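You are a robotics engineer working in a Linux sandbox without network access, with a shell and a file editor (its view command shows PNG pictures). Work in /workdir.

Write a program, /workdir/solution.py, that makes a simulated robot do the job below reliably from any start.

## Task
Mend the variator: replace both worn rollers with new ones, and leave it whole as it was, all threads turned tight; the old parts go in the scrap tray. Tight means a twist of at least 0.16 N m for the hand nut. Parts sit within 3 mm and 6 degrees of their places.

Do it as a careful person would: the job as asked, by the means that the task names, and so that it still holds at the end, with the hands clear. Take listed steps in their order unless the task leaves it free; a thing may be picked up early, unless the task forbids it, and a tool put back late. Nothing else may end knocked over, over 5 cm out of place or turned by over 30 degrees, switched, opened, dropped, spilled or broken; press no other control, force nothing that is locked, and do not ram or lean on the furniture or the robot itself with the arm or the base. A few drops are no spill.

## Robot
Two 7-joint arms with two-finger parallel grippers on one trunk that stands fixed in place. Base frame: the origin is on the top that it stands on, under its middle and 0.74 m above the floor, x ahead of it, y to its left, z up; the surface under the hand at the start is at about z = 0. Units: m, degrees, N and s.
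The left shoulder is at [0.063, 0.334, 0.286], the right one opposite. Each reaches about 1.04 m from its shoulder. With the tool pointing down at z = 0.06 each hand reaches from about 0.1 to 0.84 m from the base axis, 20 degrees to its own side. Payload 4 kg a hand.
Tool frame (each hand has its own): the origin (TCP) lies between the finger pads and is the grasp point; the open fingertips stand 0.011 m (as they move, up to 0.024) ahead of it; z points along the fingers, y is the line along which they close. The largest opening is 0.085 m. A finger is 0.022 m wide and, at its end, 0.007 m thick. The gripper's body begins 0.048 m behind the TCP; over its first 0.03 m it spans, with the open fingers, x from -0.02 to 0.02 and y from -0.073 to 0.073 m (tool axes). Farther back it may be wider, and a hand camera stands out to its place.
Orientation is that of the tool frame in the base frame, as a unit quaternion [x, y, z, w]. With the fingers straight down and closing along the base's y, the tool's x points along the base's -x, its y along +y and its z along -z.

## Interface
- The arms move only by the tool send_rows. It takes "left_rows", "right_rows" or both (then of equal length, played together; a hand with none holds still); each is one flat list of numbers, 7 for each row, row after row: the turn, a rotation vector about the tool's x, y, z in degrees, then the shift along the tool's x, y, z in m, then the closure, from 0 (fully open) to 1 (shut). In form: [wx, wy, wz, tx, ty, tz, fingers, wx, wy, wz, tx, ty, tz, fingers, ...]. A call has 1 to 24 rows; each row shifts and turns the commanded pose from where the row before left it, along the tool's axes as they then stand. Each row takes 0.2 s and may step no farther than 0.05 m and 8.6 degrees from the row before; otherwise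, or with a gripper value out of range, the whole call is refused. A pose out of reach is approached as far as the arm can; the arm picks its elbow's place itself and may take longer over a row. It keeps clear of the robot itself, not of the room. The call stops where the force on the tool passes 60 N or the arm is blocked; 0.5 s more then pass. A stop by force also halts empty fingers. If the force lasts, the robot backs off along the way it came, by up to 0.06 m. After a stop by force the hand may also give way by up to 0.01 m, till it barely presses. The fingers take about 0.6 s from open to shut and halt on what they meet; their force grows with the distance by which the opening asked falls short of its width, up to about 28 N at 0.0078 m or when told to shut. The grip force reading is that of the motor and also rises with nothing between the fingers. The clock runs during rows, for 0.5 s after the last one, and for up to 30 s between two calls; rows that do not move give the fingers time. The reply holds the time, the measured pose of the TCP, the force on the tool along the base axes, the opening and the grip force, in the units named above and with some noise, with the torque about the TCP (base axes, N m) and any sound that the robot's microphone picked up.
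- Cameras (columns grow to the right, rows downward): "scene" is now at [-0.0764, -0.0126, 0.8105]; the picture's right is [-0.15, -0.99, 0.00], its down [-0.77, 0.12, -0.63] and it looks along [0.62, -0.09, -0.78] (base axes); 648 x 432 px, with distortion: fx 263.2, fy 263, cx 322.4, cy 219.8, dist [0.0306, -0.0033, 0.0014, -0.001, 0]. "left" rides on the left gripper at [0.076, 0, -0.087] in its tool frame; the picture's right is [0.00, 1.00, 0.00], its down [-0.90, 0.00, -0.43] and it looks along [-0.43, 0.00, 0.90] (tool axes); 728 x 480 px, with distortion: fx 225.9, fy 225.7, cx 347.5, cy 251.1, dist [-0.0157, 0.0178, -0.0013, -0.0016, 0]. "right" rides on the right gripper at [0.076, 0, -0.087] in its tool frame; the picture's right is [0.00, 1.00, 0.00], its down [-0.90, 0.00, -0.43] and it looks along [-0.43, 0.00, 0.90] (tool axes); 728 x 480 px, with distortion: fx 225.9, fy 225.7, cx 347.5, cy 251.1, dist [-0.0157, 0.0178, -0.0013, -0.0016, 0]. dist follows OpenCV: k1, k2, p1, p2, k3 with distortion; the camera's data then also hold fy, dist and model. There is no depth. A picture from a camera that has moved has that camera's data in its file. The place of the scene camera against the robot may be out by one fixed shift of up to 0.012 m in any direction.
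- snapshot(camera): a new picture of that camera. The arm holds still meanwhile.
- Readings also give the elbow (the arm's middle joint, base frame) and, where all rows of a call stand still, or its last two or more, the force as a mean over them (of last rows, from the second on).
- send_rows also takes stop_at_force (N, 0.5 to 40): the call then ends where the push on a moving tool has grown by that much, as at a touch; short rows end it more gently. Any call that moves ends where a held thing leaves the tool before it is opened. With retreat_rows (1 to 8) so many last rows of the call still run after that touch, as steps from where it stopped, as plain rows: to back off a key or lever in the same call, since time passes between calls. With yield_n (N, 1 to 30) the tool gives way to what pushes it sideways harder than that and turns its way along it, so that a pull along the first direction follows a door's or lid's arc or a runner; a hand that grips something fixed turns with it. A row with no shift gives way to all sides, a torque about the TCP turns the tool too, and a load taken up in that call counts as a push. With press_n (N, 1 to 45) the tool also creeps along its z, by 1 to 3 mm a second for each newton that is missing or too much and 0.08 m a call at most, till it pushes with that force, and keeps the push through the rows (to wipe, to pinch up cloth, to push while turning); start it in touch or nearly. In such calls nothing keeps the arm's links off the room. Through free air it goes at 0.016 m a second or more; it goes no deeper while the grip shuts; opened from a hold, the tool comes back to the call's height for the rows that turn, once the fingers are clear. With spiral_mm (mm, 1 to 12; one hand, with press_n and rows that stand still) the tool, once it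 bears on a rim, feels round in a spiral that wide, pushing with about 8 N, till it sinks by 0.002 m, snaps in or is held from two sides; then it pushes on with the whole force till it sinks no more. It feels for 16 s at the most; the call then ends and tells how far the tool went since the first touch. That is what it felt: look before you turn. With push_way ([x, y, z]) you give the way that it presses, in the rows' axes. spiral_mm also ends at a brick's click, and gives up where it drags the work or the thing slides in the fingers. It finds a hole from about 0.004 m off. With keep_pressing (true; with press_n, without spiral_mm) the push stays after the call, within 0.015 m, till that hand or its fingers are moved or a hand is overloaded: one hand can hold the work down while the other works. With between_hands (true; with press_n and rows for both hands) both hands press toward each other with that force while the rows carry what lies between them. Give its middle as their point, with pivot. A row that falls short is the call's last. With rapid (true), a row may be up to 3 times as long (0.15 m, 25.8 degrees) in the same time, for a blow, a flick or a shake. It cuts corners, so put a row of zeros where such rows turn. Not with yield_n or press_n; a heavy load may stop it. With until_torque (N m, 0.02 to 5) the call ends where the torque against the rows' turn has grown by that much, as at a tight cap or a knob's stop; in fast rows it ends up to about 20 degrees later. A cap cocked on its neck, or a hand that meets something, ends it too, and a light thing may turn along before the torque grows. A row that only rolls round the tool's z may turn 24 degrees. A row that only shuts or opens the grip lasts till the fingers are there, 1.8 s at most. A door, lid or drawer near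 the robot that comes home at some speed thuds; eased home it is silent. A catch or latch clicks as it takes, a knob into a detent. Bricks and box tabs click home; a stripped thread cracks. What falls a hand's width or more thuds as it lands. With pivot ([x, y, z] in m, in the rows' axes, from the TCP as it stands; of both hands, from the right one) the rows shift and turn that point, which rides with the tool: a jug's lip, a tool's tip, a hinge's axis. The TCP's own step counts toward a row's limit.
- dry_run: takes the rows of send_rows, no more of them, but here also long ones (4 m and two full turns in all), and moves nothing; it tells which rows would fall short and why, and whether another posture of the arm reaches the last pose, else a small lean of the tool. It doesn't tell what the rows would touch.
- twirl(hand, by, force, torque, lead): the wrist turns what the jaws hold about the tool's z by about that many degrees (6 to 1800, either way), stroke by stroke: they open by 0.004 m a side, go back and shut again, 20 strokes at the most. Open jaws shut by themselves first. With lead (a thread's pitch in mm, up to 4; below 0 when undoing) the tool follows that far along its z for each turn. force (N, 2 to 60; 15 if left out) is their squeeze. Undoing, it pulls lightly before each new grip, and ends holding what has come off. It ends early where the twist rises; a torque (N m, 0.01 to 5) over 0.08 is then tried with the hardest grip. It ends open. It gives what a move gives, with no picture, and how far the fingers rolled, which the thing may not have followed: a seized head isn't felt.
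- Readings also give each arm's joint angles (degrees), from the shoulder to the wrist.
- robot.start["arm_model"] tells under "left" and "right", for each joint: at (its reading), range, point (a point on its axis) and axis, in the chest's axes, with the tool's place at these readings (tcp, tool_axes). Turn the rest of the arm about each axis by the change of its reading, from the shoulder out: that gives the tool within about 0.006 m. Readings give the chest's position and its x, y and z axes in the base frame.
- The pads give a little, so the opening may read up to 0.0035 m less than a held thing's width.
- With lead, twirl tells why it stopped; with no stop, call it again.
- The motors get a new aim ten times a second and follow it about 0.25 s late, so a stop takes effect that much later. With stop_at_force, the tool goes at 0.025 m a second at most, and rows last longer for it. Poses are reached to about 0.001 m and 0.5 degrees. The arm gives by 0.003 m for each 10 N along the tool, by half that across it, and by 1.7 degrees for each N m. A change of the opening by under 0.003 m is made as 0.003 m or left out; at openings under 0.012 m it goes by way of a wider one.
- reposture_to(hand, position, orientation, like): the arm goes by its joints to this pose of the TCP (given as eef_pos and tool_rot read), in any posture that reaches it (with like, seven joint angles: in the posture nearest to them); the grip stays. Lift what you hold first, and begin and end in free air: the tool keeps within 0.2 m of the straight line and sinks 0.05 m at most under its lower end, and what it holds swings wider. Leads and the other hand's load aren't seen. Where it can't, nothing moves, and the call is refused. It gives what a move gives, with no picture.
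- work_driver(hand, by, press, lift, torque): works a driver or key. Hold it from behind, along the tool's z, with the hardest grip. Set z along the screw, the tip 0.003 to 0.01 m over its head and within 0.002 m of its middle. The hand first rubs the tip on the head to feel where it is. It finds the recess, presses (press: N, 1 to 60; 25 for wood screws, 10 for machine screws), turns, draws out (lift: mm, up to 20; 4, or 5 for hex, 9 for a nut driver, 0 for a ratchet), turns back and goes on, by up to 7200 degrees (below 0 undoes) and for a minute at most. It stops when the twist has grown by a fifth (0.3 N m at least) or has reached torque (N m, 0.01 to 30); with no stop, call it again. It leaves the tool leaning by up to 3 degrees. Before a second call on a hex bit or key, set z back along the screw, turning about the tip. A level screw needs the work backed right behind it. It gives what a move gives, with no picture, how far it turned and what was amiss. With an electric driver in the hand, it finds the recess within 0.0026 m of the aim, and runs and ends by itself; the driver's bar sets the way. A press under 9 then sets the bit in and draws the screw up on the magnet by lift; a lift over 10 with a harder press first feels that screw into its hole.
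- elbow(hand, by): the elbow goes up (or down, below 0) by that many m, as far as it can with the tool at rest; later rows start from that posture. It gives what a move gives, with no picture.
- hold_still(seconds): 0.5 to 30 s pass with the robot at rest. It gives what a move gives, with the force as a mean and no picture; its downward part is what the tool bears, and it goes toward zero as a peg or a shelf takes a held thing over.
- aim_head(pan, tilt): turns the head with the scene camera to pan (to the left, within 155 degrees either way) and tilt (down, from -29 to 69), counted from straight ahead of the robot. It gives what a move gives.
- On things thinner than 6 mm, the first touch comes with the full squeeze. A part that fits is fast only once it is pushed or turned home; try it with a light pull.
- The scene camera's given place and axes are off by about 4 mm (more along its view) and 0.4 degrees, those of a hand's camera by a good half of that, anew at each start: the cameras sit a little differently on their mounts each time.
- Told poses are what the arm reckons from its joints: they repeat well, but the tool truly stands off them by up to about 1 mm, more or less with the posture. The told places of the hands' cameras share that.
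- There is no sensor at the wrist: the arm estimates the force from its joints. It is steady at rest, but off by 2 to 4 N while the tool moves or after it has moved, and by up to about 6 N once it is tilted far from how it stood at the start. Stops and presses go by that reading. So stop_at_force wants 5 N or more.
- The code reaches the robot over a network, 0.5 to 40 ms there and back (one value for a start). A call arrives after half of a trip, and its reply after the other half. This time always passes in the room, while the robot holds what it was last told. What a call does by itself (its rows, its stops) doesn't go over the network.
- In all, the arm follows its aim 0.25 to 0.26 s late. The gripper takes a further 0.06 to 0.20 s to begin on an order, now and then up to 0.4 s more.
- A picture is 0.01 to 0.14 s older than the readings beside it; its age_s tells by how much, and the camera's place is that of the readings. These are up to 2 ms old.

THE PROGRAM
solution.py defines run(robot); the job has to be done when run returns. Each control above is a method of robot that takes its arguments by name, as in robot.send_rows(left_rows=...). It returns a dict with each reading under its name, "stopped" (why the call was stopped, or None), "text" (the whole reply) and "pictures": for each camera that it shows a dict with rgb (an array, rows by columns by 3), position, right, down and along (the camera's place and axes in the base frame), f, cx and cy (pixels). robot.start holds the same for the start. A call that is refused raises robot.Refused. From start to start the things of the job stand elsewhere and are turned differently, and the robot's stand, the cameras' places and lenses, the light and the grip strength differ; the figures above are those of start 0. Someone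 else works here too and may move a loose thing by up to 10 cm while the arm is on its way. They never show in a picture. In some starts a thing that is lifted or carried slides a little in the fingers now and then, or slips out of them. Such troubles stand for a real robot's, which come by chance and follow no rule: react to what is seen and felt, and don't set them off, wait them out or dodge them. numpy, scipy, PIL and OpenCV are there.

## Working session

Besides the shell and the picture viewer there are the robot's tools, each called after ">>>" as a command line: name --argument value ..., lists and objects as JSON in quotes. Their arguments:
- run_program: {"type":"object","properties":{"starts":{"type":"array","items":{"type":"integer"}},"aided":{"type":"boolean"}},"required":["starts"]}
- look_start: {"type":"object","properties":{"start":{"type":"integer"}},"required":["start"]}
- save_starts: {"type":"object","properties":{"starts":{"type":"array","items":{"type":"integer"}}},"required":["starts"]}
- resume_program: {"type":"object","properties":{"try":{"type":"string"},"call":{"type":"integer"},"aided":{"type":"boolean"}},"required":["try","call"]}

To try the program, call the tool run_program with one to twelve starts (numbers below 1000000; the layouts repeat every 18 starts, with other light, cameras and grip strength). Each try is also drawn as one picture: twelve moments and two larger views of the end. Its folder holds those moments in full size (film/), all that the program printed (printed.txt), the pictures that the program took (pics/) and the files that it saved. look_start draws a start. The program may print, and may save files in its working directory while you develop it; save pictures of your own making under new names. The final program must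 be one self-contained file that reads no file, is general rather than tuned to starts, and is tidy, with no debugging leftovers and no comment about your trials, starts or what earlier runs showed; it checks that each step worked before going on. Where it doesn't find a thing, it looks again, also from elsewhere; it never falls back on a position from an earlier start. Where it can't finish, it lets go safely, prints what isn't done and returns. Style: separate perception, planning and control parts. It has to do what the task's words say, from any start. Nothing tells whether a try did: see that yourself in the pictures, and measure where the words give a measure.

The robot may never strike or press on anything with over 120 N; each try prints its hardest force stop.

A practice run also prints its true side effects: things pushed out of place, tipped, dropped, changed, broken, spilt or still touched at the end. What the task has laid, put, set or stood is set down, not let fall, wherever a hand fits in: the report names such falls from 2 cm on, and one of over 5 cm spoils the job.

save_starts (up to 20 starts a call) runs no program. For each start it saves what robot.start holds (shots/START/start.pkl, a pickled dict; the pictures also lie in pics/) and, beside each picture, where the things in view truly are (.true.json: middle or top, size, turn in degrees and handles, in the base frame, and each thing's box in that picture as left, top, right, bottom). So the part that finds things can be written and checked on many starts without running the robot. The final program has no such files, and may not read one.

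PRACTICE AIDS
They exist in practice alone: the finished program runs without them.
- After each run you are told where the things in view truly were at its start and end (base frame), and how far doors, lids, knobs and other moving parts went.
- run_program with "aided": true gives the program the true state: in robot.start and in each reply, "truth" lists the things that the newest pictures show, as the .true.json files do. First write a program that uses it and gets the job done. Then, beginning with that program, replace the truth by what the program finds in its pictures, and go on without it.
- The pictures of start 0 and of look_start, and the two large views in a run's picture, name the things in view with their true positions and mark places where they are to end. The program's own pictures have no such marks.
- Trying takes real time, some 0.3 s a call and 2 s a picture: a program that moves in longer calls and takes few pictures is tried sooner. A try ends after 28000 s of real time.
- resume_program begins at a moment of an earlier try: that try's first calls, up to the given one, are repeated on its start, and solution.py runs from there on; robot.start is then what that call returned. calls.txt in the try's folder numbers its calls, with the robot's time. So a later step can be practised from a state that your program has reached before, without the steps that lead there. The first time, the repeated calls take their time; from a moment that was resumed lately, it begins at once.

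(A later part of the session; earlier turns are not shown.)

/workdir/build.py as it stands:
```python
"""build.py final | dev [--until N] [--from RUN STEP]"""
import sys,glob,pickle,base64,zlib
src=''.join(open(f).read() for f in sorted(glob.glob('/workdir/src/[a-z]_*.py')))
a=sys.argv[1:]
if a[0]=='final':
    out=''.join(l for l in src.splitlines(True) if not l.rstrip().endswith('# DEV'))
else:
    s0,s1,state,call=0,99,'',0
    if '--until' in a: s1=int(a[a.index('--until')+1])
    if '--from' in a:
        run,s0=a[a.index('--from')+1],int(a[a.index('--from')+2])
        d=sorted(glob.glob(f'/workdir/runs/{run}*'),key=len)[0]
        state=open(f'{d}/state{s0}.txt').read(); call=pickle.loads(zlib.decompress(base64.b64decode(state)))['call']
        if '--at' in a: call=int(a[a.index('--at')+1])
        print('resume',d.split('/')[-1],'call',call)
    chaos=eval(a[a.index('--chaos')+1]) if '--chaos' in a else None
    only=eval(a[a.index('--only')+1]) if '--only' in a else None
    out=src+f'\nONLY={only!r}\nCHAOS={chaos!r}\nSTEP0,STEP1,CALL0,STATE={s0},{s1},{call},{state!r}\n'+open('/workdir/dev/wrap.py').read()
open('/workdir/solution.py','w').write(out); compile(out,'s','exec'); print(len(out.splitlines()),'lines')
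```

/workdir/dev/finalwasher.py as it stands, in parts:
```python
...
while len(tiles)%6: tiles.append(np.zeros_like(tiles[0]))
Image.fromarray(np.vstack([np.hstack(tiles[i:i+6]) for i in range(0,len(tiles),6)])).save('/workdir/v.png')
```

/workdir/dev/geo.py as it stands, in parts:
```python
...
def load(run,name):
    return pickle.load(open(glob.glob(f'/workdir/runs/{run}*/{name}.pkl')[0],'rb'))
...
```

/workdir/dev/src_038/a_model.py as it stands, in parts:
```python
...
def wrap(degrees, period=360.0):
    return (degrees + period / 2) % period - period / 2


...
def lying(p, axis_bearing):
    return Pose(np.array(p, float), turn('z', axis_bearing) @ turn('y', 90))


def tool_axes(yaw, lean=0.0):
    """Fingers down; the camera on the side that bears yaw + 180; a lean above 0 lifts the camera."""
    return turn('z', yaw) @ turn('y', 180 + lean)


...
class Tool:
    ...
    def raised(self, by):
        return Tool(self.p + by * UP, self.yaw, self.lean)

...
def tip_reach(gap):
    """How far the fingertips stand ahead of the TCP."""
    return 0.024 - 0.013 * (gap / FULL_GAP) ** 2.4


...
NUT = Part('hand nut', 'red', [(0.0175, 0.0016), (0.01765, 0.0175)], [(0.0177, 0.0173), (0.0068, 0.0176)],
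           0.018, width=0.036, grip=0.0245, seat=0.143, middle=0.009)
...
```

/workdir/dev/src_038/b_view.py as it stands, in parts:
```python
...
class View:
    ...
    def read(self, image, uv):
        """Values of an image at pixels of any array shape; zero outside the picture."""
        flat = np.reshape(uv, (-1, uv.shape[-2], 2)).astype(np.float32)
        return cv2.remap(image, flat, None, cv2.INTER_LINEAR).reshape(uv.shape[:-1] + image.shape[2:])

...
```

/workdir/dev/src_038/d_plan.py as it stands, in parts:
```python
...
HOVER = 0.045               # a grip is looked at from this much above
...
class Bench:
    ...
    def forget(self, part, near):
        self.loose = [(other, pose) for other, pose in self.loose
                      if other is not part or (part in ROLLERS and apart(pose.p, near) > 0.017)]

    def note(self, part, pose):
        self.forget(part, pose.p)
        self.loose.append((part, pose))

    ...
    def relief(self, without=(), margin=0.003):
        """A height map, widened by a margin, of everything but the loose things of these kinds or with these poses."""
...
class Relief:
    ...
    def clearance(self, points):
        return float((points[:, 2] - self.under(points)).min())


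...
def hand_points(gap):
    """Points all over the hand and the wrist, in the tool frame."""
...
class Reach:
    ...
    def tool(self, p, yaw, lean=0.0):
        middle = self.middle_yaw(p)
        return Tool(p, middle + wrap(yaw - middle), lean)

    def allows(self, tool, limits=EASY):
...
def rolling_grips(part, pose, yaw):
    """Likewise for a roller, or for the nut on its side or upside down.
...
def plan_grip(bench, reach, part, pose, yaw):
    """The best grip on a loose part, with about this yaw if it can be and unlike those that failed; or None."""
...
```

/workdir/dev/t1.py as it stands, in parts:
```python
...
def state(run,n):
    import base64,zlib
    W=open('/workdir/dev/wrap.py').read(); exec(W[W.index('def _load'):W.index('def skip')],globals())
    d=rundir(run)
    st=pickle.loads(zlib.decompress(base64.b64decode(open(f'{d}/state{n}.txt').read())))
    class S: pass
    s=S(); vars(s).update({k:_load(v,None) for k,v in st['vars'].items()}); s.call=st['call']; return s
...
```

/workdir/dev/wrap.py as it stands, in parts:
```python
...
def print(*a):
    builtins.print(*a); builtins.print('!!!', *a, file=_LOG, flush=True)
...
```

```bash
cd /workdir; python - <<'EOF'
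import glob,json,numpy as np
for run in '040_start74 040_start78 040_start79 040_start85 039_start65 039_start66 039_start70 040_start80 040_start81 040_start83 040_start77'.split():
    out=[]
    fs=sorted(glob.glob(f'/workdir/runs/{run}/pics/*_right.json'))
    for f in fs[6:8]+fs[-10:-3]:
        j=json.load(open(f)); yaw=np.degrees(np.arctan2(j['right'][1],j['right'][0]))-90
        out.append(f"{f.split('/')[-1][:3]}:y{yaw:.1f},z{j['position'][2]:.3f}")
    print(run,' '.join(out))
EOF
grep -h -A22 "=== step 9" runs/036_start5[0-1]/log.txt | cut -c1-170
```

```text
040_start74 059:y-90.3,z0.292 071:y-90.2,z0.293 183:y-90.3,z0.310 190:y-89.7,z0.292 192:y-89.8,z0.165 197:y-90.0,z0.281 204:y-90.0,z0.291 206:y-90.1,z0.165 211:y-7.9,z0.281
040_start78 058:y-90.1,z0.294 070:y-90.0,z0.293 193:y-89.9,z0.311 200:y-89.6,z0.292 202:y-89.6,z0.165 207:y-90.1,z0.280 214:y-90.0,z0.293 216:y-89.9,z0.165 221:y-7.8,z0.281
040_start79 059:y-89.9,z0.292 071:y-90.0,z0.292 181:y-90.5,z0.311 189:y-90.6,z0.292 191:y-90.2,z0.166 196:y-89.9,z0.281 203:y-90.4,z0.292 205:y-89.9,z0.164 210:y-7.7,z0.280
040_start85 058:y-90.0,z0.293 069:y-90.0,z0.292 180:y-90.1,z0.311 187:y-89.6,z0.292 189:y-90.1,z0.165 194:y-89.6,z0.279 201:y-90.1,z0.292 203:y-90.1,z0.166 208:y-5.9,z0.281
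039_start65 059:y-89.8,z0.293 070:y-90.4,z0.292 192:y-90.0,z0.310 198:y-90.0,z0.292 200:y-90.0,z0.165 206:y-90.0,z0.280 212:y-90.0,z0.292 214:y-90.0,z0.167 220:y-7.6,z0.281
039_start66 059:y-89.9,z0.292 070:y-89.9,z0.292 222:y-59.7,z0.166 225:y-189.5,z0.131 227:y-120.1,z0.157 236:y-90.5,z0.167 245:y-89.9,z0.301 247:y-120.0,z0.164 252:y-7.6,z0.281
039_start70 061:y-89.9,z0.292 072:y-89.9,z0.292 182:y-90.3,z0.310 188:y-90.3,z0.292 191:y-89.9,z0.164 196:y-89.9,z0.281 202:y-89.9,z0.292 205:y-89.8,z0.166 210:y-7.7,z0.281
040_start80 059:y-90.4,z0.292 070:y-90.0,z0.292 183:y-89.7,z0.310 189:y-89.6,z0.291 192:y-90.1,z0.165 197:y-90.1,z0.281 203:y-89.6,z0.292 206:y-90.1,z0.165 211:y-7.9,z0.281
040_start81 059:y-90.2,z0.292 071:y-89.9,z0.292 181:y-90.0,z0.309 188:y-89.1,z0.293 190:y-90.1,z0.165 195:y-90.1,z0.278 202:y-90.0,z0.292 204:y-90.1,z0.165 209:y-8.0,z0.281
040_start83 060:y-90.3,z0.293 071:y-89.9,z0.293 192:y-89.4,z0.311 198:y-89.4,z0.291 200:y-89.9,z0.164 206:y-90.4,z0.280 212:y-89.9,z0.292 214:y-89.9,z0.164 220:y-8.2,z0.281
040_start77 059:y-89.7,z0.293 070:y-90.0,z0.292 181:y-90.0,z0.310 187:y-90.0,z0.293 190:y-90.0,z0.165 195:y-90.0,z0.280 201:y-89.9,z0.292 204:y-90.0,z0.165 209:y-6.7,z0.280
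=== step 9 put the washer on (after call 164)
    pick washer <[270.7, -57.1, 9.0] ax[0.0, 0.0] sp0.2> G(T<[270.7, -57.1, 32.6] y-90.0 l0.0> cost=0)
165 285.7 send 11  [269.8, -56.7, 77.1] y-90.3 g48.4 F[-1.0, -2.8, 0.1] Tz0.27 j-23,16  
166 snap 
    pick washer <[272.4, -56.5, 9.0] ax[-0.0, 0.0] sp0.0> G(T<[272.4, -56.5, 32.6] y-90.0 l0.0> cost=0)
167 286.5 send 1  [273.1, -56.2, 54.1] y-89.8 g48.4 F[0.3, 0.8, 0.1] Tz0.0 j-21,14  
168 288.0 send 5 stop_=6.0 [273.3, -56.4, 32.6] y-89.8 g48.4 F[0.7, 0.2, 2.2] Tz0.42 j-18,12  
169 289.1 send 1  [273.3, -56.4, 32.6] y-90.2 g33.9 F[-1.7, -0.5, 1.5] Tz0.36 j-18,12  
170 293.4 send 18  [521.3, -229.5, 193.1] y-90.2 g33.9 F[-0.4, -0.8, 0.2] Tz0.2 j-23,66  
171 snap 
    hold washer <[-0.1, -0.0, 23.6] ax[0.0, -0.0] sp89.8> -> <[-0.1, 0.8, 23.6] ax[-0.3, 0.0] sp89.8>
    variator <[521.1, -229.1, 95.8] ax[0.0, -0.0] sp0.0> [521.2, -229.0]
172 294.1 send 1  [520.0, -229.3, 184.6] y-90.2 g33.9 F[-1.2, 0.1, 1.0] Tz0.01 j-23,66  
173 295.8 send 6 stop_=6.0 [520.1, -229.2, 160.1] y-90.2 g33.9 F[-3.4, -0.7, 4.3] Tz0.17 j-23,65  
    seat washer True [-0.4, -0.2, -0.5]
174 297.1 send 1  [519.9, -229.2, 159.9] y-90.2 g47.6 F[-0.8, -0.3, -1.9] Tz0.14 j-23,65  
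175 298.2 send 3  [519.9, -229.0, 204.9] y-89.7 g47.6 F[-0.8, -1.3, -0.6] Tz0.15 j-24,67  
176 299.0 send 1  [521.2, -229.2, 204.7] y-90.3 g47.6 F[1.2, 0.2, 0.1] Tz0.17 j-24,66  
177 snap 
    variator <[521.1, -229.2, 95.9] ax[0.0, 0.0] sp-0.0> [521.4, -229.2]
    is_on washer <[521.1, -229.0, 137.2] ax[0.1, 0.1] sp-0.0> 0.881 0.9864
=== step 10 screw the hand nut tight (after call 177)
    pick hand nut <[631.4, -91.9, 9.0] ax[0.0, -0.0] sp-82.2> G(T<[631.4, -91.9, 33.5] y-90.0 l0.0> cost=0)
--
=== step 9 put the washer on (after call 156)
    pick washer <[669.2, -138.9, 9.0] ax[0.0, -0.0] sp-0.6> G(T<[669.2, -138.9, 32.6] y-90.0 l0.0> cost=0)
157 273.4 send 8  [669.2, -138.1, 77.5] y-89.8 g48.3 F[-0.3, 0.0, 0.7] Tz0.09 j-19,63  
158 snap 
    pick washer <[669.5, -139.0, 9.0] ax[0.0, 0.0] sp0.0> G(T<[669.5, -139.0, 32.6] y-90.0 l0.0> cost=0)
159 274.2 send 1  [669.4, -138.5, 54.7] y-89.8 g48.3 F[0.6, 0.4, 0.4] Tz0.07 j-18,63  
160 275.7 send 5 stop_=6.0 [669.3, -139.0, 32.3] y-90.3 g48.3 F[-0.1, 0.0, 0.9] Tz-0.01 j-18,63  
161 277.3 send 1  [669.6, -139.1, 32.2] y-90.3 g33.8 F[0.3, 0.3, 0.8] Tz-0.01 j-18,63  
162 280.4 send 13  [519.1, -227.7, 192.1] y-90.3 g33.8 F[0.4, -0.3, 0.0] Tz0.0 j-23,66  
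163 snap 
    hold washer <[0.1, 0.0, 23.2] ax[0.1, 0.0] sp89.7> -> <[-0.9, 0.3, 22.9] ax[-0.3, -0.0] sp89.7>
    variator <[519.3, -227.7, 96.1] ax[0.0, 0.1] sp-0.0> [519.5, -227.5]
164 281.2 send 1  [519.6, -226.7, 183.7] y-89.7 g33.8 F[-0.6, 0.3, 0.4] Tz0.08 j-23,66  
165 283.1 send 6 stop_=6.0 [519.3, -226.9, 159.3] y-89.8 g33.8 F[0.4, -0.5, 1.5] Tz-0.02 j-22,65  stopped in row 6 (right hand): the force on the tool changed by as muc
    seat washer True [0.1, -0.4, -0.6]
166 284.0 send 1  [519.7, -226.1, 159.2] y-90.3 g47.5 F[-0.1, -0.7, 0.6] Tz-0.01 j-22,65  
167 285.1 send 3  [519.0, -226.1, 205.2] y-90.3 g47.5 F[-0.2, 0.8, 1.5] Tz0.1 j-23,66  
168 285.9 send 1  [520.0, -227.6, 205.0] y-89.7 g47.5 F[-0.4, 0.4, 1.3] Tz0.07 j-23,67  
169 snap 
    variator <[519.4, -227.4, 96.0] ax[0.0, 0.1] sp-0.0> [519.7, -227.4]
    is_on washer <[519.6, -227.2, 137.2] ax[-0.1, 0.1] sp0.0> 0.9048 0.9949
=== step 10 screw the hand nut tight (after call 169)
    pick hand nut <[627.2, -84.5, 9.0] ax[0.0, -0.0] sp-82.4> G(T<[627.2, -84.5, 33.5] y-90.0 l0.0> cost=0)
```

```bash
cd /workdir; cp solution.py dev/final_039.py; md5sum solution.py; grep -n snapshot runs/040_start79/calls.txt | awk '{printf "%s ", $1}' | sed -E 's/[0-9]+://g'; echo; ls runs/040_start79/pics | grep right.png | cut -c1-3 | tr '\n' ' '; cat > solution.py <<'EOF'
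def run(robot):
    t = robot.snapshot(camera='right').get('truth')
    t = t.get('things', t) if isinstance(t, dict) else t
    print([(x['name'], x.get('yaw'), x.get('tilt')) for x in t if 'washer' in x['name']])
EOF
```

```text
21c593e9c6bdd78541b2aa67d08a3f61  solution.py
3 5 7 9 11 42 52 62 72 79 85 92 98 100 102 104 109 116 118 123 130 132 137 143 145 150 157 159 164 170 172 177 269 271 273 
000 004 006 009 011 013 059 071 083 095 103 109 117 124 126 128 131 136 144 146 152 159 161 167 173 176 181 189 191 196 203 205 210 310 312 314 
```

>>> resume_program --try "040_start79" --call 42 --aided true

```text
start 79: the program ran to its end; ended at 127 s after 1 calls; force stops 0; side effects: none; picture: runs/041_start79/film.png
truly, at the start (base frame, m): fan pulley middle [0.52, -0.23, 0.053], turned 0.0 degrees; sliding pulley middle [0.52, -0.23, 0.089], turned 0.0 degrees; variator roller middle [0.711, -0.262, 0.021], turned 166.0 degrees; variator roller middle [0.73, -0.227, 0.02], turned 165.0 degrees; dust cover middle [0.52, -0.23, 0.116], turned 0.0 degrees; clamp washer middle [0.52, -0.23, 0.14], turned 0.0 degrees; hand nut middle [0.52, -0.23, 0.152], turned 0.0 degrees; scrap top [0.79, -0.08, 0.013], turned 0.0 degrees; variator leaflet middle [0.492, 0.154, 0.133], turned -2.0 degrees; variator board middle [0.52, -0.155, 0.011], turned 0.0 degrees; variator stand middle [0.52, -0.23, 0.082], turned 0.0 degrees
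truly, at the end (base frame, m): fan pulley middle [0.52, -0.23, 0.053], turned 0.0 degrees; sliding pulley middle [0.52, -0.23, 0.089], turned 0.0 degrees; variator roller middle [0.71, -0.262, 0.021], turned 168.0 degrees; variator roller middle [0.73, -0.227, 0.02], turned 165.0 degrees; dust cover middle [0.52, -0.23, 0.116], turned 0.0 degrees; clamp washer middle [0.52, -0.23, 0.14], turned 0.0 degrees; hand nut middle [0.626, -0.095, 0.018], turned -12.0 degrees; scrap top [0.79, -0.08, 0.013], turned 0.0 degrees; variator stand middle [0.52, -0.23, 0.082], turned 0.0 degrees; variator board middle [0.52, -0.155, 0.011], turned 0.0 degrees; scrap tray middle [0.79, -0.08, 0.024], turned 0.0 degrees; variator leaflet middle [0.492, 0.154, 0.133], turned -2.0 degrees
[('clamp washer', 0.0, 0)]
```

>>> resume_program --try "040_start79" --call 159 --aided true

```text
start 79: the program ran to its end; ended at 271 s after 1 calls; force stops 0; side effects: none; picture: runs/042_start79/film.png
truly, at the start (base frame, m): fan pulley middle [0.52, -0.23, 0.053], turned 0.0 degrees; sliding pulley middle [0.52, -0.23, 0.089], turned 0.0 degrees; variator roller middle [0.711, -0.262, 0.021], turned 166.0 degrees; variator roller middle [0.73, -0.227, 0.02], turned 165.0 degrees; dust cover middle [0.52, -0.23, 0.116], turned 0.0 degrees; clamp washer middle [0.52, -0.23, 0.14], turned 0.0 degrees; hand nut middle [0.52, -0.23, 0.152], turned 0.0 degrees; scrap top [0.79, -0.08, 0.013], turned 0.0 degrees; variator leaflet middle [0.492, 0.154, 0.133], turned -2.0 degrees; variator board middle [0.52, -0.155, 0.011], turned 0.0 degrees; variator stand middle [0.52, -0.23, 0.082], turned 0.0 degrees
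truly, at the end (base frame, m): fan pulley middle [0.52, -0.23, 0.053], turned 0.0 degrees; sliding pulley middle [0.52, -0.23, 0.089], turned 0.0 degrees; variator roller middle [0.71, -0.262, 0.021], turned 168.0 degrees; variator roller middle [0.73, -0.227, 0.02], turned 165.0 degrees; dust cover middle [0.52, -0.23, 0.116], turned 0.0 degrees; clamp washer middle [0.66, -0.171, 0.012], turned 177.0 degrees; hand nut middle [0.626, -0.095, 0.018], turned -12.0 degrees; scrap top [0.79, -0.08, 0.013], turned 0.0 degrees; variator stand middle [0.52, -0.23, 0.082], turned 0.0 degrees
[('clamp washer', 177.0, 180)]
```

>>> resume_program --try "040_start79" --call 170 --aided true

```text
start 79: the program ran to its end; ended at 285 s after 1 calls; force stops 0; side effects: none; picture: runs/043_start79/film.png
truly, at the start (base frame, m): fan pulley middle [0.52, -0.23, 0.053], turned 0.0 degrees; sliding pulley middle [0.52, -0.23, 0.089], turned 0.0 degrees; variator roller middle [0.711, -0.262, 0.021], turned 166.0 degrees; variator roller middle [0.73, -0.227, 0.02], turned 165.0 degrees; dust cover middle [0.52, -0.23, 0.116], turned 0.0 degrees; clamp washer middle [0.52, -0.23, 0.14], turned 0.0 degrees; hand nut middle [0.52, -0.23, 0.152], turned 0.0 degrees; scrap top [0.79, -0.08, 0.013], turned 0.0 degrees; variator leaflet middle [0.492, 0.154, 0.133], turned -2.0 degrees; variator board middle [0.52, -0.155, 0.011], turned 0.0 degrees; variator stand middle [0.52, -0.23, 0.082], turned 0.0 degrees
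truly, at the end (base frame, m): fan pulley middle [0.52, -0.23, 0.053], turned 0.0 degrees; sliding pulley middle [0.52, -0.23, 0.089], turned 0.0 degrees; variator roller middle [0.71, -0.262, 0.021], turned 168.0 degrees; variator roller middle [0.73, -0.227, 0.02], turned 165.0 degrees; dust cover middle [0.52, -0.23, 0.116], turned 0.0 degrees; clamp washer middle [0.66, -0.171, 0.012], turned 177.0 degrees; hand nut middle [0.626, -0.095, 0.018], turned -12.0 degrees; scrap top [0.79, -0.08, 0.013], turned 0.0 degrees; variator stand middle [0.52, -0.23, 0.082], turned 0.0 degrees
[('clamp washer', 177.0, 180)]
```

```bash
cd /workdir; python build.py dev --only 0,1,2,9,10; python - <<'EOF'
import glob,json,numpy as np,cv2
from PIL import Image
src=open('/workdir/dev/final_039.py').read(); ns={}; exec(compile(src,'s','exec'),ns)
tiles=[]
for run,k in (('039_start63','272'),('039_start63','277'),('040_start79','191'),('040_start79','196'),('040_start81','190'),('040_start81','195')):
    im=np.array(Image.open(f'/workdir/runs/{run}/pics/{k}_right.png').convert('RGB'))
    w=250 if k in('272','191','190') else 285
    t=cv2.resize(im[w-45:w+45,347-45:347+45],(420,420),interpolation=cv2.INTER_CUBIC); t=(255*(t/255.)**0.7).astype(np.uint8)
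    cv2.putText(t,run+' '+k,(4,16),0,0.6,(0,0,255),2); tiles.append(t)
Image.fromarray(np.hstack([np.vstack(tiles[i:i+2]) for i in range(0,6,2)])).save('/workdir/v.png')
EOF
```

```text
2347 lines
```

View /workdir/v.png

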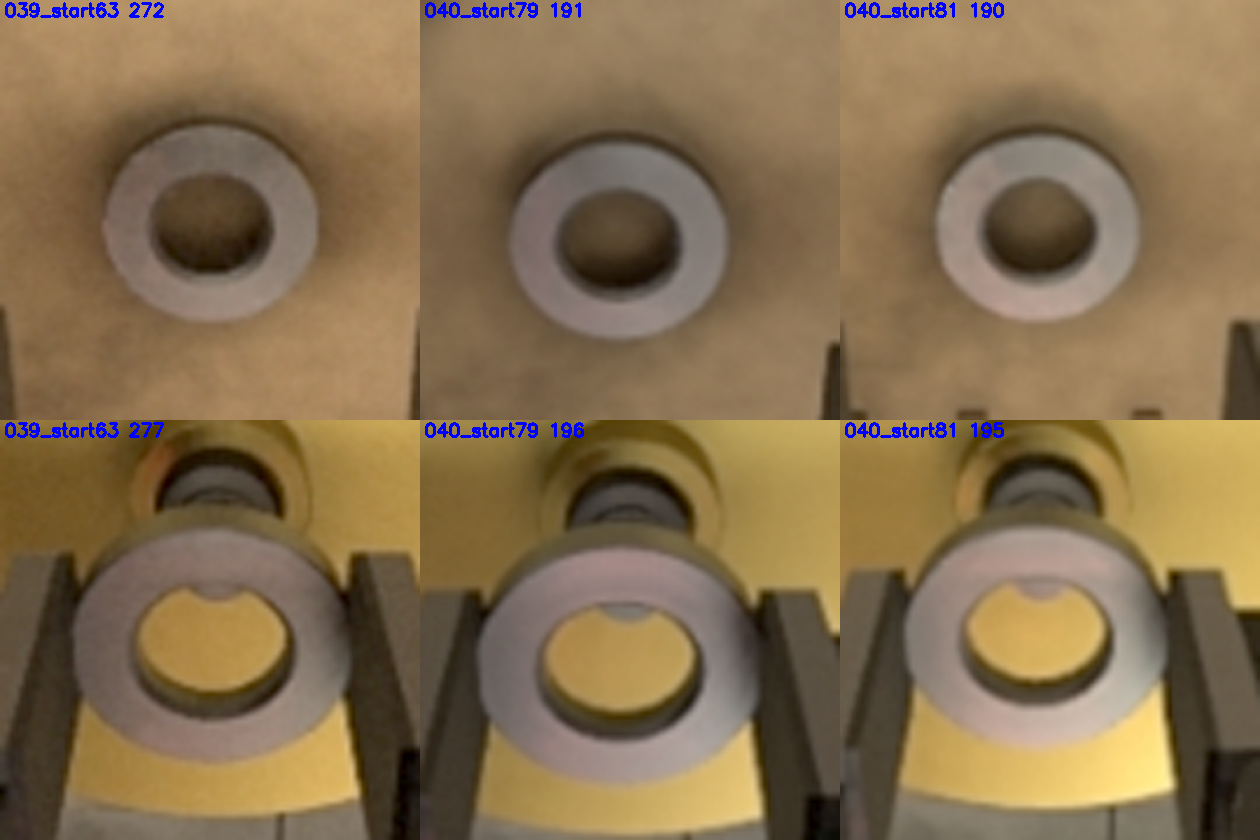

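>>> run_program --starts '[74,79,85,65,70]' --aided true

```text
start 74: the program ran to its end; ended at 431 s after 202 calls; force stops 0; side effects: none; picture: runs/044_start74/film.png
truly, at the start (base frame, m): fan pulley middle [0.52, -0.23, 0.053], turned 0.0 degrees; sliding pulley middle [0.52, -0.23, 0.089], turned 0.0 degrees; variator roller middle [0.641, -0.149, 0.02], turned 126.0 degrees; variator roller middle [0.625, -0.19, 0.02], turned 85.0 degrees; dust cover middle [0.52, -0.23, 0.116], turned 0.0 degrees; clamp washer middle [0.52, -0.23, 0.14], turned 0.0 degrees; hand nut middle [0.52, -0.23, 0.152], turned 0.0 degrees; scrap top [0.79, -0.08, 0.013], turned 0.0 degrees; variator stand middle [0.52, -0.23, 0.082], turned 0.0 degrees; variator leaflet middle [0.49, 0.144, 0.133], turned -5.0 degrees; variator board middle [0.52, -0.155, 0.011], turned 0.0 degrees
truly, at the end (base frame, m): fan pulley middle [0.52, -0.23, 0.053], turned 0.0 degrees; sliding pulley middle [0.52, -0.23, 0.089], turned 0.0 degrees; variator roller middle [0.641, -0.149, 0.02], turned 126.0 degrees; variator roller middle [0.626, -0.19, 0.02], turned 85.0 degrees; dust cover middle [0.52, -0.23, 0.116], turned 0.0 degrees; clamp washer middle [0.52, -0.23, 0.14], turned 0.0 degrees; hand nut middle [0.52, -0.23, 0.152], turned -160.0 degrees; scrap top [0.79, -0.08, 0.013], turned 0.0 degrees; variator stand middle [0.52, -0.23, 0.082], turned 0.0 degrees; variator board middle [0.52, -0.155, 0.011], turned 0.0 degrees; scrap tray middle [0.79, -0.08, 0.024], turned 0.0 degrees; variator leaflet middle [0.49, 0.144, 0.133], turned -5.0 degrees
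Trying again: the hand nut slipped out of the fingers.
Trying again: the hand nut met no thread and seems to be upside down.
Trying again: the hand nut met no thread and seems to be upside down.
The variator is mended.

start 79: the program ran to its end; ended at 289 s after 125 calls; force stops 0; side effects: none; picture: runs/044_start79/film.png
truly, at the start (base frame, m): fan pulley middle [0.52, -0.23, 0.053], turned 0.0 degrees; sliding pulley middle [0.52, -0.23, 0.089], turned 0.0 degrees; variator roller middle [0.711, -0.262, 0.021], turned 166.0 degrees; variator roller middle [0.73, -0.227, 0.02], turned 165.0 degrees; dust cover middle [0.52, -0.23, 0.116], turned 0.0 degrees; clamp washer middle [0.52, -0.23, 0.14], turned 0.0 degrees; hand nut middle [0.52, -0.23, 0.152], turned 0.0 degrees; scrap top [0.79, -0.08, 0.013], turned 0.0 degrees; variator leaflet middle [0.492, 0.154, 0.133], turned -2.0 degrees; variator board middle [0.52, -0.155, 0.011], turned 0.0 degrees; variator stand middle [0.52, -0.23, 0.082], turned 0.0 degrees
truly, at the end (base frame, m): fan pulley middle [0.519, -0.23, 0.053], turned 0.0 degrees; sliding pulley middle [0.519, -0.23, 0.089], turned 0.0 degrees; variator roller middle [0.71, -0.262, 0.021], turned 170.0 degrees; variator roller middle [0.73, -0.227, 0.02], turned 165.0 degrees; dust cover middle [0.519, -0.23, 0.116], turned 0.0 degrees; clamp washer middle [0.519, -0.23, 0.14], turned 0.0 degrees; hand nut middle [0.519, -0.23, 0.152], turned 77.0 degrees; scrap top [0.789, -0.08, 0.013], turned 0.0 degrees; variator stand middle [0.519, -0.23, 0.082], turned 0.0 degrees; variator board middle [0.519, -0.155, 0.011], turned 0.0 degrees; scrap tray middle [0.789, -0.08, 0.024], turned 0.0 degrees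; variator leaflet middle [0.492, 0.154, 0.133], turned -2.0 degrees
The variator is mended.

start 85: the program ran to its end; ended at 284 s after 116 calls; force stops 0; side effects: none; picture: runs/044_start85/film.png
truly, at the start (base frame, m): fan pulley middle [0.47, -0.23, 0.053], turned 0.0 degrees; sliding pulley middle [0.47, -0.23, 0.089], turned 0.0 degrees; variator roller middle [0.595, -0.308, 0.02], turned -159.0 degrees; variator roller middle [0.358, -0.154, 0.02], turned 132.0 degrees; dust cover middle [0.47, -0.23, 0.116], turned 0.0 degrees; clamp washer middle [0.47, -0.23, 0.14], turned 0.0 degrees; hand nut middle [0.47, -0.23, 0.152], turned 0.0 degrees; scrap top [0.74, -0.08, 0.013], turned 0.0 degrees; variator leaflet middle [0.487, 0.147, 0.133], turned 4.0 degrees; variator stand middle [0.47, -0.23, 0.082], turned 0.0 degrees
truly, at the end (base frame, m): fan pulley middle [0.47, -0.23, 0.053], turned 0.0 degrees; sliding pulley middle [0.47, -0.23, 0.089], turned 0.0 degrees; variator roller middle [0.595, -0.308, 0.02], turned -159.0 degrees; variator roller middle [0.359, -0.154, 0.02], turned 132.0 degrees; dust cover middle [0.47, -0.23, 0.116], turned 0.0 degrees; clamp washer middle [0.47, -0.23, 0.14], turned 10.0 degrees; hand nut middle [0.47, -0.23, 0.152], turned 73.0 degrees; scrap top [0.74, -0.08, 0.013], turned 0.0 degrees; variator stand middle [0.47, -0.23, 0.082], turned 0.0 degrees; variator board middle [0.47, -0.155, 0.011], turned 0.0 degrees; variator leaflet middle [0.487, 0.147, 0.133], turned 4.0 degrees; scrap tray middle [0.74, -0.08, 0.024], turned 0.0 degrees
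The variator is mended.

start 65: the program ran to its end; ended at 295 s after 135 calls; force stops 0; side effects: none; picture: runs/044_start65/film.png
truly, at the start (base frame, m): fan pulley middle [0.52, -0.23, 0.053], turned 0.0 degrees; sliding pulley middle [0.52, -0.23, 0.089], turned 0.0 degrees; variator roller middle [0.633, -0.354, 0.009], turned 0.0 degrees; variator roller middle [0.726, -0.316, 0.02], turned 42.0 degrees; dust cover middle [0.52, -0.23, 0.116], turned 0.0 degrees; clamp washer middle [0.52, -0.23, 0.14], turned 0.0 degrees; hand nut middle [0.52, -0.23, 0.152], turned 0.0 degrees; scrap top [0.79, -0.08, 0.013], turned 0.0 degrees; variator leaflet middle [0.518, 0.148, 0.133], turned 0.0 degrees; variator board middle [0.52, -0.155, 0.011], turned 0.0 degrees
truly, at the end (base frame, m): fan pulley middle [0.52, -0.231, 0.053], turned 0.0 degrees; sliding pulley middle [0.52, -0.231, 0.089], turned 0.0 degrees; variator roller middle [0.633, -0.354, 0.009], turned 0.0 degrees; variator roller middle [0.726, -0.317, 0.02], turned 42.0 degrees; dust cover middle [0.52, -0.231, 0.116], turned 0.0 degrees; clamp washer middle [0.52, -0.231, 0.14], turned 0.0 degrees; hand nut middle [0.52, -0.231, 0.152], turned 78.0 degrees; scrap top [0.79, -0.081, 0.013], turned 0.0 degrees; variator stand middle [0.52, -0.231, 0.082], turned 0.0 degrees; variator board middle [0.52, -0.156, 0.011], turned 0.0 degrees; scrap tray middle [0.79, -0.081, 0.024], turned 0.0 degrees; variator leaflet middle [0.518, 0.148, 0.133], turned 0.0 degrees
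The variator is mended.

start 70: the program ran to its end; ended at 281 s after 118 calls; force stops 0; side effects: none; picture: runs/044_start70/film.png
truly, at the start (base frame, m): fan pulley middle [0.52, -0.23, 0.053], turned 0.0 degrees; sliding pulley middle [0.52, -0.23, 0.089], turned 0.0 degrees; variator roller middle [0.65, -0.139, 0.02], turned -60.0 degrees; variator roller middle [0.671, -0.236, 0.02], turned -92.0 degrees; dust cover middle [0.52, -0.23, 0.116], turned 0.0 degrees; clamp washer middle [0.52, -0.23, 0.14], turned 0.0 degrees; hand nut middle [0.52, -0.23, 0.152], turned 0.0 degrees; scrap top [0.79, -0.08, 0.013], turned 0.0 degrees; variator leaflet middle [0.589, 0.163, 0.133], turned 10.0 degrees; variator stand middle [0.52, -0.23, 0.082], turned 0.0 degrees
truly, at the end (base frame, m): fan pulley middle [0.519, -0.229, 0.053], turned 0.0 degrees; sliding pulley middle [0.519, -0.229, 0.089], turned 0.0 degrees; variator roller middle [0.649, -0.139, 0.02], turned -60.0 degrees; variator roller middle [0.671, -0.235, 0.02], turned -92.0 degrees; dust cover middle [0.519, -0.229, 0.116], turned 0.0 degrees; clamp washer middle [0.519, -0.229, 0.14], turned 0.0 degrees; hand nut middle [0.519, -0.229, 0.152], turned 77.0 degrees; scrap top [0.79, -0.08, 0.013], turned 0.0 degrees; variator stand middle [0.519, -0.229, 0.082], turned 0.0 degrees; variator board middle [0.52, -0.155, 0.011], turned 0.0 degrees; scrap tray middle [0.79, -0.08, 0.024], turned 0.0 degrees; variator leaflet middle [0.589, 0.163, 0.133], turned 10.0 degrees
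The variator is mended.
```

```bash
cd /workdir; awk '/=== step 2/{p=1} /=== step 10/{p=0} p' runs/044_start85/log.txt | grep -v "T \(variator\|scrap\|fan\|sliding\|dust\)" | cut -c1-150; echo; grep -n "T clamp" runs/044_start85/log.txt
```

```text
=== step 2 take the washer off (after call 39)
40 121.0 send 9  [469.7, -228.8, 204.5] y-89.8 g46.4 F[-0.2, -1.0, 1.1] Tz-0.17 j-35,60  
41 snap 
      T hand nut [560, -81, 18] yaw -10.0 tilt 0
    variator <[470.6, -228.8, 95.9] ax[0.0, 0.0] sp-0.0> [471.0, -228.2]
    is_on washer <[470.8, -228.5, 137.2] ax[0.0, 0.0] sp-0.0> 0.9167 1
    blobs new roller [[<[358.1, -153.7, 20.4] ax[44.5, 36.1] sp-7.8> 0.7353] [<[597.1, -308.9, 20.3] ax[29.8, 48.9] sp-132.2> 0.4677]]
42 122.3 send 3  [470.8, -228.1, 178.0] y-90.4 g46.4 F[-1.4, -0.6, -0.3] Tz0.1 j-34,58  
43 123.6 send 4 stop_=6.0 [471.0, -228.3, 160.4] y-89.9 g46.4 F[0.0, 0.5, 1.5] Tz0.1 j-33,58  
44 125.2 send 1  [470.3, -228.2, 160.3] y-89.8 g34.0 F[-2.9, 0.4, 2.3] Tz0.05 j-33,58  
45 126.4 send 3  [470.4, -228.6, 190.7] y-89.8 g34.0 F[1.2, -0.4, -1.6] Tz-0.13 j-34,60  
    lay washer T<[607.1, -121.4, 32.3] y-90.0 l0.0>
46 129.2 send 11  [607.9, -121.5, 52.5] y-89.9 g33.5 F[-0.4, -2.2, -1.4] Tz-0.04 j-28,52  
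47 131.1 send 5 stop_=6.0 [607.5, -121.3, 33.4] y-90.3 g33.5 F[0.2, -1.3, -1.4] Tz0.02 j-27,51  stopped in row 5 (right hand): the force on the tool c
48 132.2 send 1  [607.4, -121.2, 33.4] y-90.3 g47.5 F[0.4, -1.1, -1.7] Tz0.01 j-27,51  
49 133.2 send 2  [607.6, -121.8, 63.5] y-90.3 g47.5 F[-0.5, -1.9, -1.1] Tz0.0 j-28,51  
=== step 9 put the washer on (after call 49)
    pick washer <[607.5, -121.3, 9.0] ax[0.0, -0.0] sp-0.5> G(T<[607.5, -121.3, 32.6] y-90.0 l0.0> cost=0)
50 134.1 send 2  [606.8, -121.8, 77.4] y-89.8 g47.5 F[2.3, -0.8, -0.6] Tz-0.14 j-28,52  
51 snap 
      T clamp washer [608, -124, 12] yaw 9.0 tilt 0
    pick washer <[608.8, -121.7, 9.0] ax[-0.0, 0.0] sp-0.0> G(T<[608.8, -121.7, 32.6] y-90.0 l0.0> cost=0)
52 135.2 send 1  [607.9, -121.3, 54.2] y-89.9 g47.5 F[-0.2, -2.1, -2.1] Tz-0.1 j-27,52  
53 136.7 send 5 stop_=6.0 [608.7, -121.3, 33.0] y-89.9 g47.3 F[-0.6, -1.7, -0.7] Tz0.01 j-27,51  
54 138.3 send 1  [609.0, -121.4, 33.2] y-89.8 g33.5 F[-0.2, -2.3, -0.5] Tz-0.01 j-27,51  
55 141.5 send 13  [470.4, -227.8, 192.2] y-89.8 g33.5 F[0.3, 0.5, -1.3] Tz-0.17 j-34,60  
56 snap 
      T clamp washer [471, -230, 171] yaw 10.0 tilt 0
    hold washer <[-0.3, -0.0, 24.2] ax[0.0, 0.0] sp90.2> -> <[-0.8, 1.5, 23.8] ax[0.1, 0.0] sp90.2>
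    variator <[470.7, -228.9, 96.0] ax[0.0, 0.0] sp-0.0> [470.7, -228.4]
57 142.3 send 1  [469.2, -227.3, 184.3] y-90.4 g33.5 F[0.4, 0.6, -1.4] Tz-0.11 j-34,59  
58 144.2 send 6 stop_=6.0 [469.6, -227.5, 160.7] y-89.8 g33.5 F[-0.8, -0.6, 1.3] Tz0.11 j-32,58  stopped in row 6 (right hand): the force on the tool 
    seat washer True [0.4, 0.1, -0.1]
59 145.4 send 1  [469.6, -227.5, 160.6] y-89.8 g48.3 F[-0.5, -0.4, 0.6] Tz0.12 j-32,58  
60 146.5 send 3  [469.1, -227.5, 205.3] y-89.8 g48.3 F[-2.1, -2.0, -1.5] Tz-0.3 j-34,61  
61 147.2 send 1  [470.9, -228.8, 204.9] y-89.8 g48.3 F[-1.7, -1.6, -0.6] Tz-0.16 j-34,61  
62 snap 
      T clamp washer [470, -230, 140] yaw 10.0 tilt 0
    variator <[470.6, -228.9, 95.8] ax[0.0, -0.0] sp0.0> [471.0, -228.2]
    is_on washer <[470.9, -228.1, 136.8] ax[0.0, -0.2] sp0.0> 0.9286 1

81:      T clamp washer [608, -124, 12] yaw 9.0 tilt 0
88:      T clamp washer [471, -230, 171] yaw 10.0 tilt 0
98:      T clamp washer [470, -230, 140] yaw 10.0 tilt 0
```

```bash
cd /workdir; grep -E "T hand nut|!!!|=== step|nut touch|pick hand|lay hand|hold hand|tighten|slipped|left the" runs/044_start74/log.txt | cut -c1-190
```

```text
=== step 0 find the variator (after call 0)
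=== step 1 undo the hand nut (after call 9)
    lay hand nut T<[257.8, -56.5, 33.5] y-90.0 l-0.6>
36 110.7 send 17  [373.4, -131.8, 191.8] y-54.3 g0.0 F[0.7, -0.8, -2.4] Tz-0.08 j-39,75  stopped in row 7 (right hand): the held thing left the tool; the comma heard: thud
!!! Trying again: the hand nut slipped out of the fingers.
      T hand nut [335, -176, 18] yaw -163.0 tilt 180
    pick hand nut <[335.0, -176.3, 9.0] ax[-0.0, -0.0] sp-0.0> G(T<[335.0, -176.3, 33.5] y-90.0 l0.0> cost=0)
    pick hand nut <[335.5, -175.2, 8.9] ax[-0.0, -0.0] sp0.0> G(T<[335.5, -175.2, 33.4] y-90.0 l0.0> cost=0)
    lay hand nut T<[257.8, -56.3, 33.7] y-90.0 l0.3>
=== step 2 take the washer off (after call 49)
      T hand nut [258, -57, 18] yaw -164.0 tilt 180
=== step 9 put the washer on (after call 59)
=== step 10 screw the hand nut tight (after call 72)
    pick hand nut <[258.0, -56.7, 9.0] ax[0.0, 0.0] sp0.1> G(T<[264.0, -60.2, 33.5] y-30.0 l0.0> cost=33)
    pick hand nut <[257.9, -56.9, 8.8] ax[0.0, -0.0] sp0.0> G(T<[264.0, -60.4, 33.3] y-30.0 l0.0> cost=33)
      T hand nut [522, -232, 177] yaw -141.0 tilt 180
    hold hand nut <[7.2, -0.0, 23.8] ax[0.0, 0.0] sp149.8> -> <[6.1, 0.2, 25.9] ax[0.0, -0.0] sp149.8>
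    nut touch False [-0.3, -0.4, -6.4]
!!! Trying again: the hand nut met no thread and seems to be upside down.
      T hand nut [617, -268, 208] yaw -161.0 tilt 180
    hold hand nut <[6.1, 0.2, 25.9] ax[0.0, -0.0] sp149.8> -> <[5.5, 0.6, 26.3] ax[0.5, 0.0] sp149.8>
    lay hand nut T<[257.2, -62.2, 35.3] y-90.0 l0.5>
    pick hand nut <[258.1, -56.7, 9.0] ax[0.0, -0.0] sp-59.7> G(T<[249.6, -54.4, 35.2] y-15.0 l-27.0> cost=104)
      T hand nut [258, -55, 18] yaw 136.0 tilt 180
    pick hand nut <[257.3, -55.0, 9.0] ax[-0.0, 0.0] sp0.0> G(T<[248.8, -52.7, 35.2] y-15.0 l-27.0> cost=104)
    lay hand nut T<[604.9, -103.5, 40.3] y-45.0 l50.0>
    pick hand nut <[588.2, -85.9, 26.6] ax[40.5, -40.5] sp-45.0> G(T<[600.1, -97.9, 42.1] y-225.0 l-27.0> cost=109)
      T hand nut [595, -98, 27] yaw 47.0 tilt 90
    pick hand nut <[586.7, -90.3, 26.5] ax[42.3, -38.7] sp122.7> G(T<[599.2, -101.7, 41.9] y-222.5 l-27.0> cost=100)
    lay hand nut T<[591.8, -89.6, 32.7] y-42.5 l50.0>
    pick hand nut <[581.2, -80.3, 9.0] ax[0.0, 0.0] sp137.9> G(T<[581.2, -80.3, 33.5] y-90.0 l0.0> cost=0)
      T hand nut [582, -82, 18] yaw -59.0 tilt 180
    pick hand nut <[583.1, -80.9, 6.8] ax[0.6, -3.1] sp0.4> G(T<[583.1, -80.9, 31.3] y-90.0 l0.0> cost=0)
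      T hand nut [521, -231, 177] yaw 24.0 tilt 177
    hold hand nut <[-0.2, -0.0, 25.3] ax[-3.0, 0.0] sp89.5> -> <[-1.5, 0.3, 28.3] ax[-0.6, -0.0] sp89.5>
    nut touch False [0.5, 0.4, -6.7]
!!! Trying again: the hand nut met no thread and seems to be upside down.
      T hand nut [623, -271, 206] yaw 4.0 tilt 180
    hold hand nut <[-1.5, 0.3, 28.3] ax[-0.6, -0.0] sp89.5> -> <[-2.4, 0.5, 29.3] ax[0.6, -0.0] sp89.5>
    lay hand nut T<[257.4, -54.4, 38.3] y-90.0 l0.6>
    pick hand nut <[258.8, -56.9, 9.0] ax[0.0, 0.0] sp0.3> G(T<[250.3, -54.6, 35.2] y-15.0 l-27.0> cost=104)
      T hand nut [259, -55, 18] yaw -58.0 tilt 180
    pick hand nut <[258.0, -54.4, 9.0] ax[-0.0, 0.0] sp-0.0> G(T<[249.5, -52.2, 35.2] y-15.0 l-27.0> cost=104)
    lay hand nut T<[604.8, -103.5, 41.0] y-45.0 l50.0>
    pick hand nut <[588.7, -85.6, 26.6] ax[40.5, -40.6] sp-45.1> G(T<[600.6, -97.6, 42.1] y-225.1 l-27.0> cost=109)
      T hand nut [591, -103, 27] yaw -134.0 tilt 90
    pick hand nut <[583.3, -95.5, 26.5] ax[41.8, -39.2] sp120.8> G(T<[584.1, -96.2, 42.0] y-43.2 l-27.0> cost=109)
    pick hand nut <[598.3, -109.1, 26.5] ax[-41.4, 39.6] sp-39.6> G(T<[586.2, -97.5, 41.9] y-43.8 l-27.0> cost=100)
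    lay hand nut T<[639.4, -80.7, 33.0] y-73.8 l50.0>
    pick hand nut <[635.6, -68.0, 9.0] ax[0.0, 0.0] sp106.8> G(T<[635.6, -68.0, 33.5] y-90.0 l0.0> cost=0)
      T hand nut [637, -71, 18] yaw 118.0 tilt 0
    pick hand nut <[637.5, -70.9, 9.0] ax[-0.0, 0.0] sp0.0> G(T<[637.5, -70.9, 33.5] y-90.0 l0.0> cost=0)
      T hand nut [519, -230, 178] yaw -159.0 tilt 1
    hold hand nut <[-0.1, -0.0, 24.6] ax[0.2, 0.0] sp89.8> -> <[-0.2, 0.2, 24.3] ax[0.2, -0.1] sp89.8>
    nut touch True [0.3, 0.4, -0.8]
    tighten [0.8018 0.4301 0.6202] [0.1113 0.08231 0.09063]
    tighten [0.3753 0.565 0.4594] [0.08822 -0.01549 -0.007132]
      T hand nut [520, -230, 152] yaw -160.0 tilt 0
!!! The variator is mended.
```

```bash
cd /workdir; cat dev/t1.py | head -60; cat > dev/q7.py <<'EOF'
exec(open('/workdir/dev/t1.py').read())
s=state('044_start74',10); b=s.bench; reach=s.reach
b.forget(NUT,np.zeros(3))
for p in ([588.2,-85.9,26.6],[586.7,-90.3,26.5],[583.3,-95.5,26.5]):
    pose=lying(np.array(p)/1000,-45); b.note(NUT,pose)
    print(p,plan_grip(b,reach,NUT,pose,-45))
    for cost,way,lean,width,tips in rolling_grips(NUT,pose,-45):
        if lean==-27 and abs(wrap(way+45))<1 and cost<140:
            t=reach.tool(tips-tip_reach(width)*tool_axes(way,lean)[:,2],way,lean)
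            print('  ',cost,np.round(t.p*1000),t.yaw,reach.allows(t),reach.allows(t.raised(HOVER)),[round(1000*b.relief([pose],m).clearance(t.pose(hand_points(round(width+pl,3)))),1) for m,pl in ((0.003,0.014),(0.001,0.008))])
EOF
python dev/q7.py
```

```text
import sys,glob,pickle
exec(''.join(open(f).read() for f in sorted(glob.glob('/workdir/src/[a-f]_*.py'))))
np.set_printoptions(suppress=True, linewidth=200, precision=2)
CAL=np.load('/workdir/dev/cal0.npy')
GAPS={'005f0':0.044,'005g':0.0355,'005g2':0.0355,'005h':0.05,'005h2':0.05,'006w0':0.034,'006w1':0.034,'006w2':0.05,'006c0':0.05,'006c1':0.05,'006c2':0.028,'006c3':0.028,'006c4':0.028,'006c5':0.028,'006r0':0.05,'006r1':0.05,'006r2':0.05,'006r3':0.05,'007p0':0.03,'007p1':0.03,'007p2':0.05}
def old(run,name,cal=CAL):
    d=pickle.load(open(glob.glob(f'/workdir/runs/{run}*/{name}.pkl')[0],'rb'))
    v=View(d['pic'],d.get('gap',GAPS.get(run+name,0.085)),Pose(np.array(d['p']),Rot.from_quat(d['q']).as_matrix()),cal); v.truth=d.get('truth'); v.name=run+name
    return v
def shot(k,cam):
    s=pickle.load(open(f'/workdir/shots/{k}/start.pkl','rb'))
    if cam=='scene': return View(s['pictures'][cam])
    return View(s['pictures'][cam],s[cam+'_finger_gap'],Pose(np.array(s[cam+'_eef_pos']),Rot.from_quat(s[cam+'_tool_rot']).as_matrix()))
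def show(ims,cols=2,f='/workdir/v.png'):
    ims=list(ims)
    while len(ims)%cols: ims.append(np.zeros_like(ims[0]))
    cv2.imwrite(f,np.vstack([np.hstack(ims[i:i+cols]) for i in range(0,len(ims),cols)])[:,:,::-1])
def log(*a): pass
def replies(run):
    f=open(rundir(run)+'/replies.pkl','rb'); out=[]
    while True:
        try: out.append(pickle.load(f))
        except Exception: break
    return out
def state(run,n):
    import base64,zlib
    W=open('/workdir/dev/wrap.py').read(); exec(W[W.index('def _load'):W.index('def skip')],globals())
    d=rundir(run)
    st=pickle.loads(zlib.decompress(base64.b64decode(open(f'{d}/state{n}.txt').read())))
    class S: pass
    s=S(); vars(s).update({k:_load(v,None) for k,v in st['vars'].items()}); s.call=st['call']; return s
def views(run,mount=None,gain=None,call0=0):
    """{call number: View} of all right-hand snapshots of a run"""
    if mount is None:
        d=rundir(run)
        ns=[int(f.split('state')[-1][:-4]) for f in glob.glob(d+'/state*.txt')]
        s=state(run,max(ns)); mount,gain=s.mount,s.gain; call0=state(run,min(ns)).call
    out={}; last=None
    for n,(name,kw,rep) in enumerate(replies(run)):
        if 'right_eef_pos' in rep: last=rep
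        if name=='snapshot' and kw['camera']=='right':
            pic=dict(rep['pictures']['right']); pic['rgb']=cv2.imdecode(pic['png'],1)
            v=View(pic,last['right_finger_gap'],Pose(np.array(last['right_eef_pos']),Rot.from_quat(last['right_tool_rot']).as_matrix()),mount,gain)
            v.truth=rep.get('truth'); out[n+call0]=v
    return out
def label(im,t):
    im=im.copy(); cv2.putText(im,str(t),(5,22),0,0.7,(255,0,0),2); return im
def P(p): return None if p is None else f'<{np.round(p.p*1000,1).tolist()} ax{np.round(np.degrees(p.axis[:2]),1).tolist()} sp{p.spin:.1f}>'
def things(v,name):
    t=v.truth or []
    return [x for x in (t.get('things',t) if isinstance(t,dict) else t) if x['name']==name]
def draw(v,items,s=4,at_=None,size=(320,260)):
    im=cv2.resize(v.rgb,None,fx=s,fy=s,interpolation=cv2.INTER_CUBIC)
    for part,pose,col in items:
      if pose is None: continue
      for sh in part.shapes:
        pts,_=silhouette(v,pose,sh[0])
        for u in v.project(pose(pts)): cv2.circle(im,tuple(np.rint((u+0.5)*s-0.5).astype(int).tolist()),1,col,-1)
    if at_ is None: return im
    u=(v.project(np.array(at_))*s).astype(int); u=np.clip(u,size,(im.shape[1]-size[0],im.shape[0]-size[1]))
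[588.2, -85.9, 26.6] Grip(tool=Tool(p=array([ 0.6 , -0.1 ,  0.04]), yaw=np.float64(-225.00000000000003), lean=-27), opening=0.049999999999999996, cost=np.float64(109.0), hover=0.045)
   100 [589. -87.  42.] -45.0 True True [-13.9, -13.9]
   130 [585. -83.  39.] -45.0 True True [-28.6, -28.6]
   130 [593. -90.  45.] -45.0 True True [-0.3, -0.3]
[586.7, -90.3, 26.5] Grip(tool=Tool(p=array([ 0.6 , -0.1 ,  0.04]), yaw=np.float64(-225.0), lean=-27), opening=0.049999999999999996, cost=np.float64(109.0), hover=0.045)
   100 [587. -91.  42.] -45.0 True True [-2.0, -2.0]
   130 [584. -87.  39.] -45.0 True True [-16.7, -16.7]
   130 [591. -95.  45.] -45.0 True True [12.5, 11.7]
[583.3, -95.5, 26.5] Grip(tool=Tool(p=array([ 0.58, -0.1 ,  0.04]), yaw=np.float64(-45.0), lean=-27), opening=0.049999999999999996, cost=np.float64(100.0), hover=0.045)
   100 [584. -96.  42.] -45.0 True True [9.8, 9.0]
   130 [580. -93.  39.] -44.99999999999997 True True [1.2, 1.2]
   130 [ 588. -100.   45.] -45.00000000000003 True True [12.5, 11.7]
```

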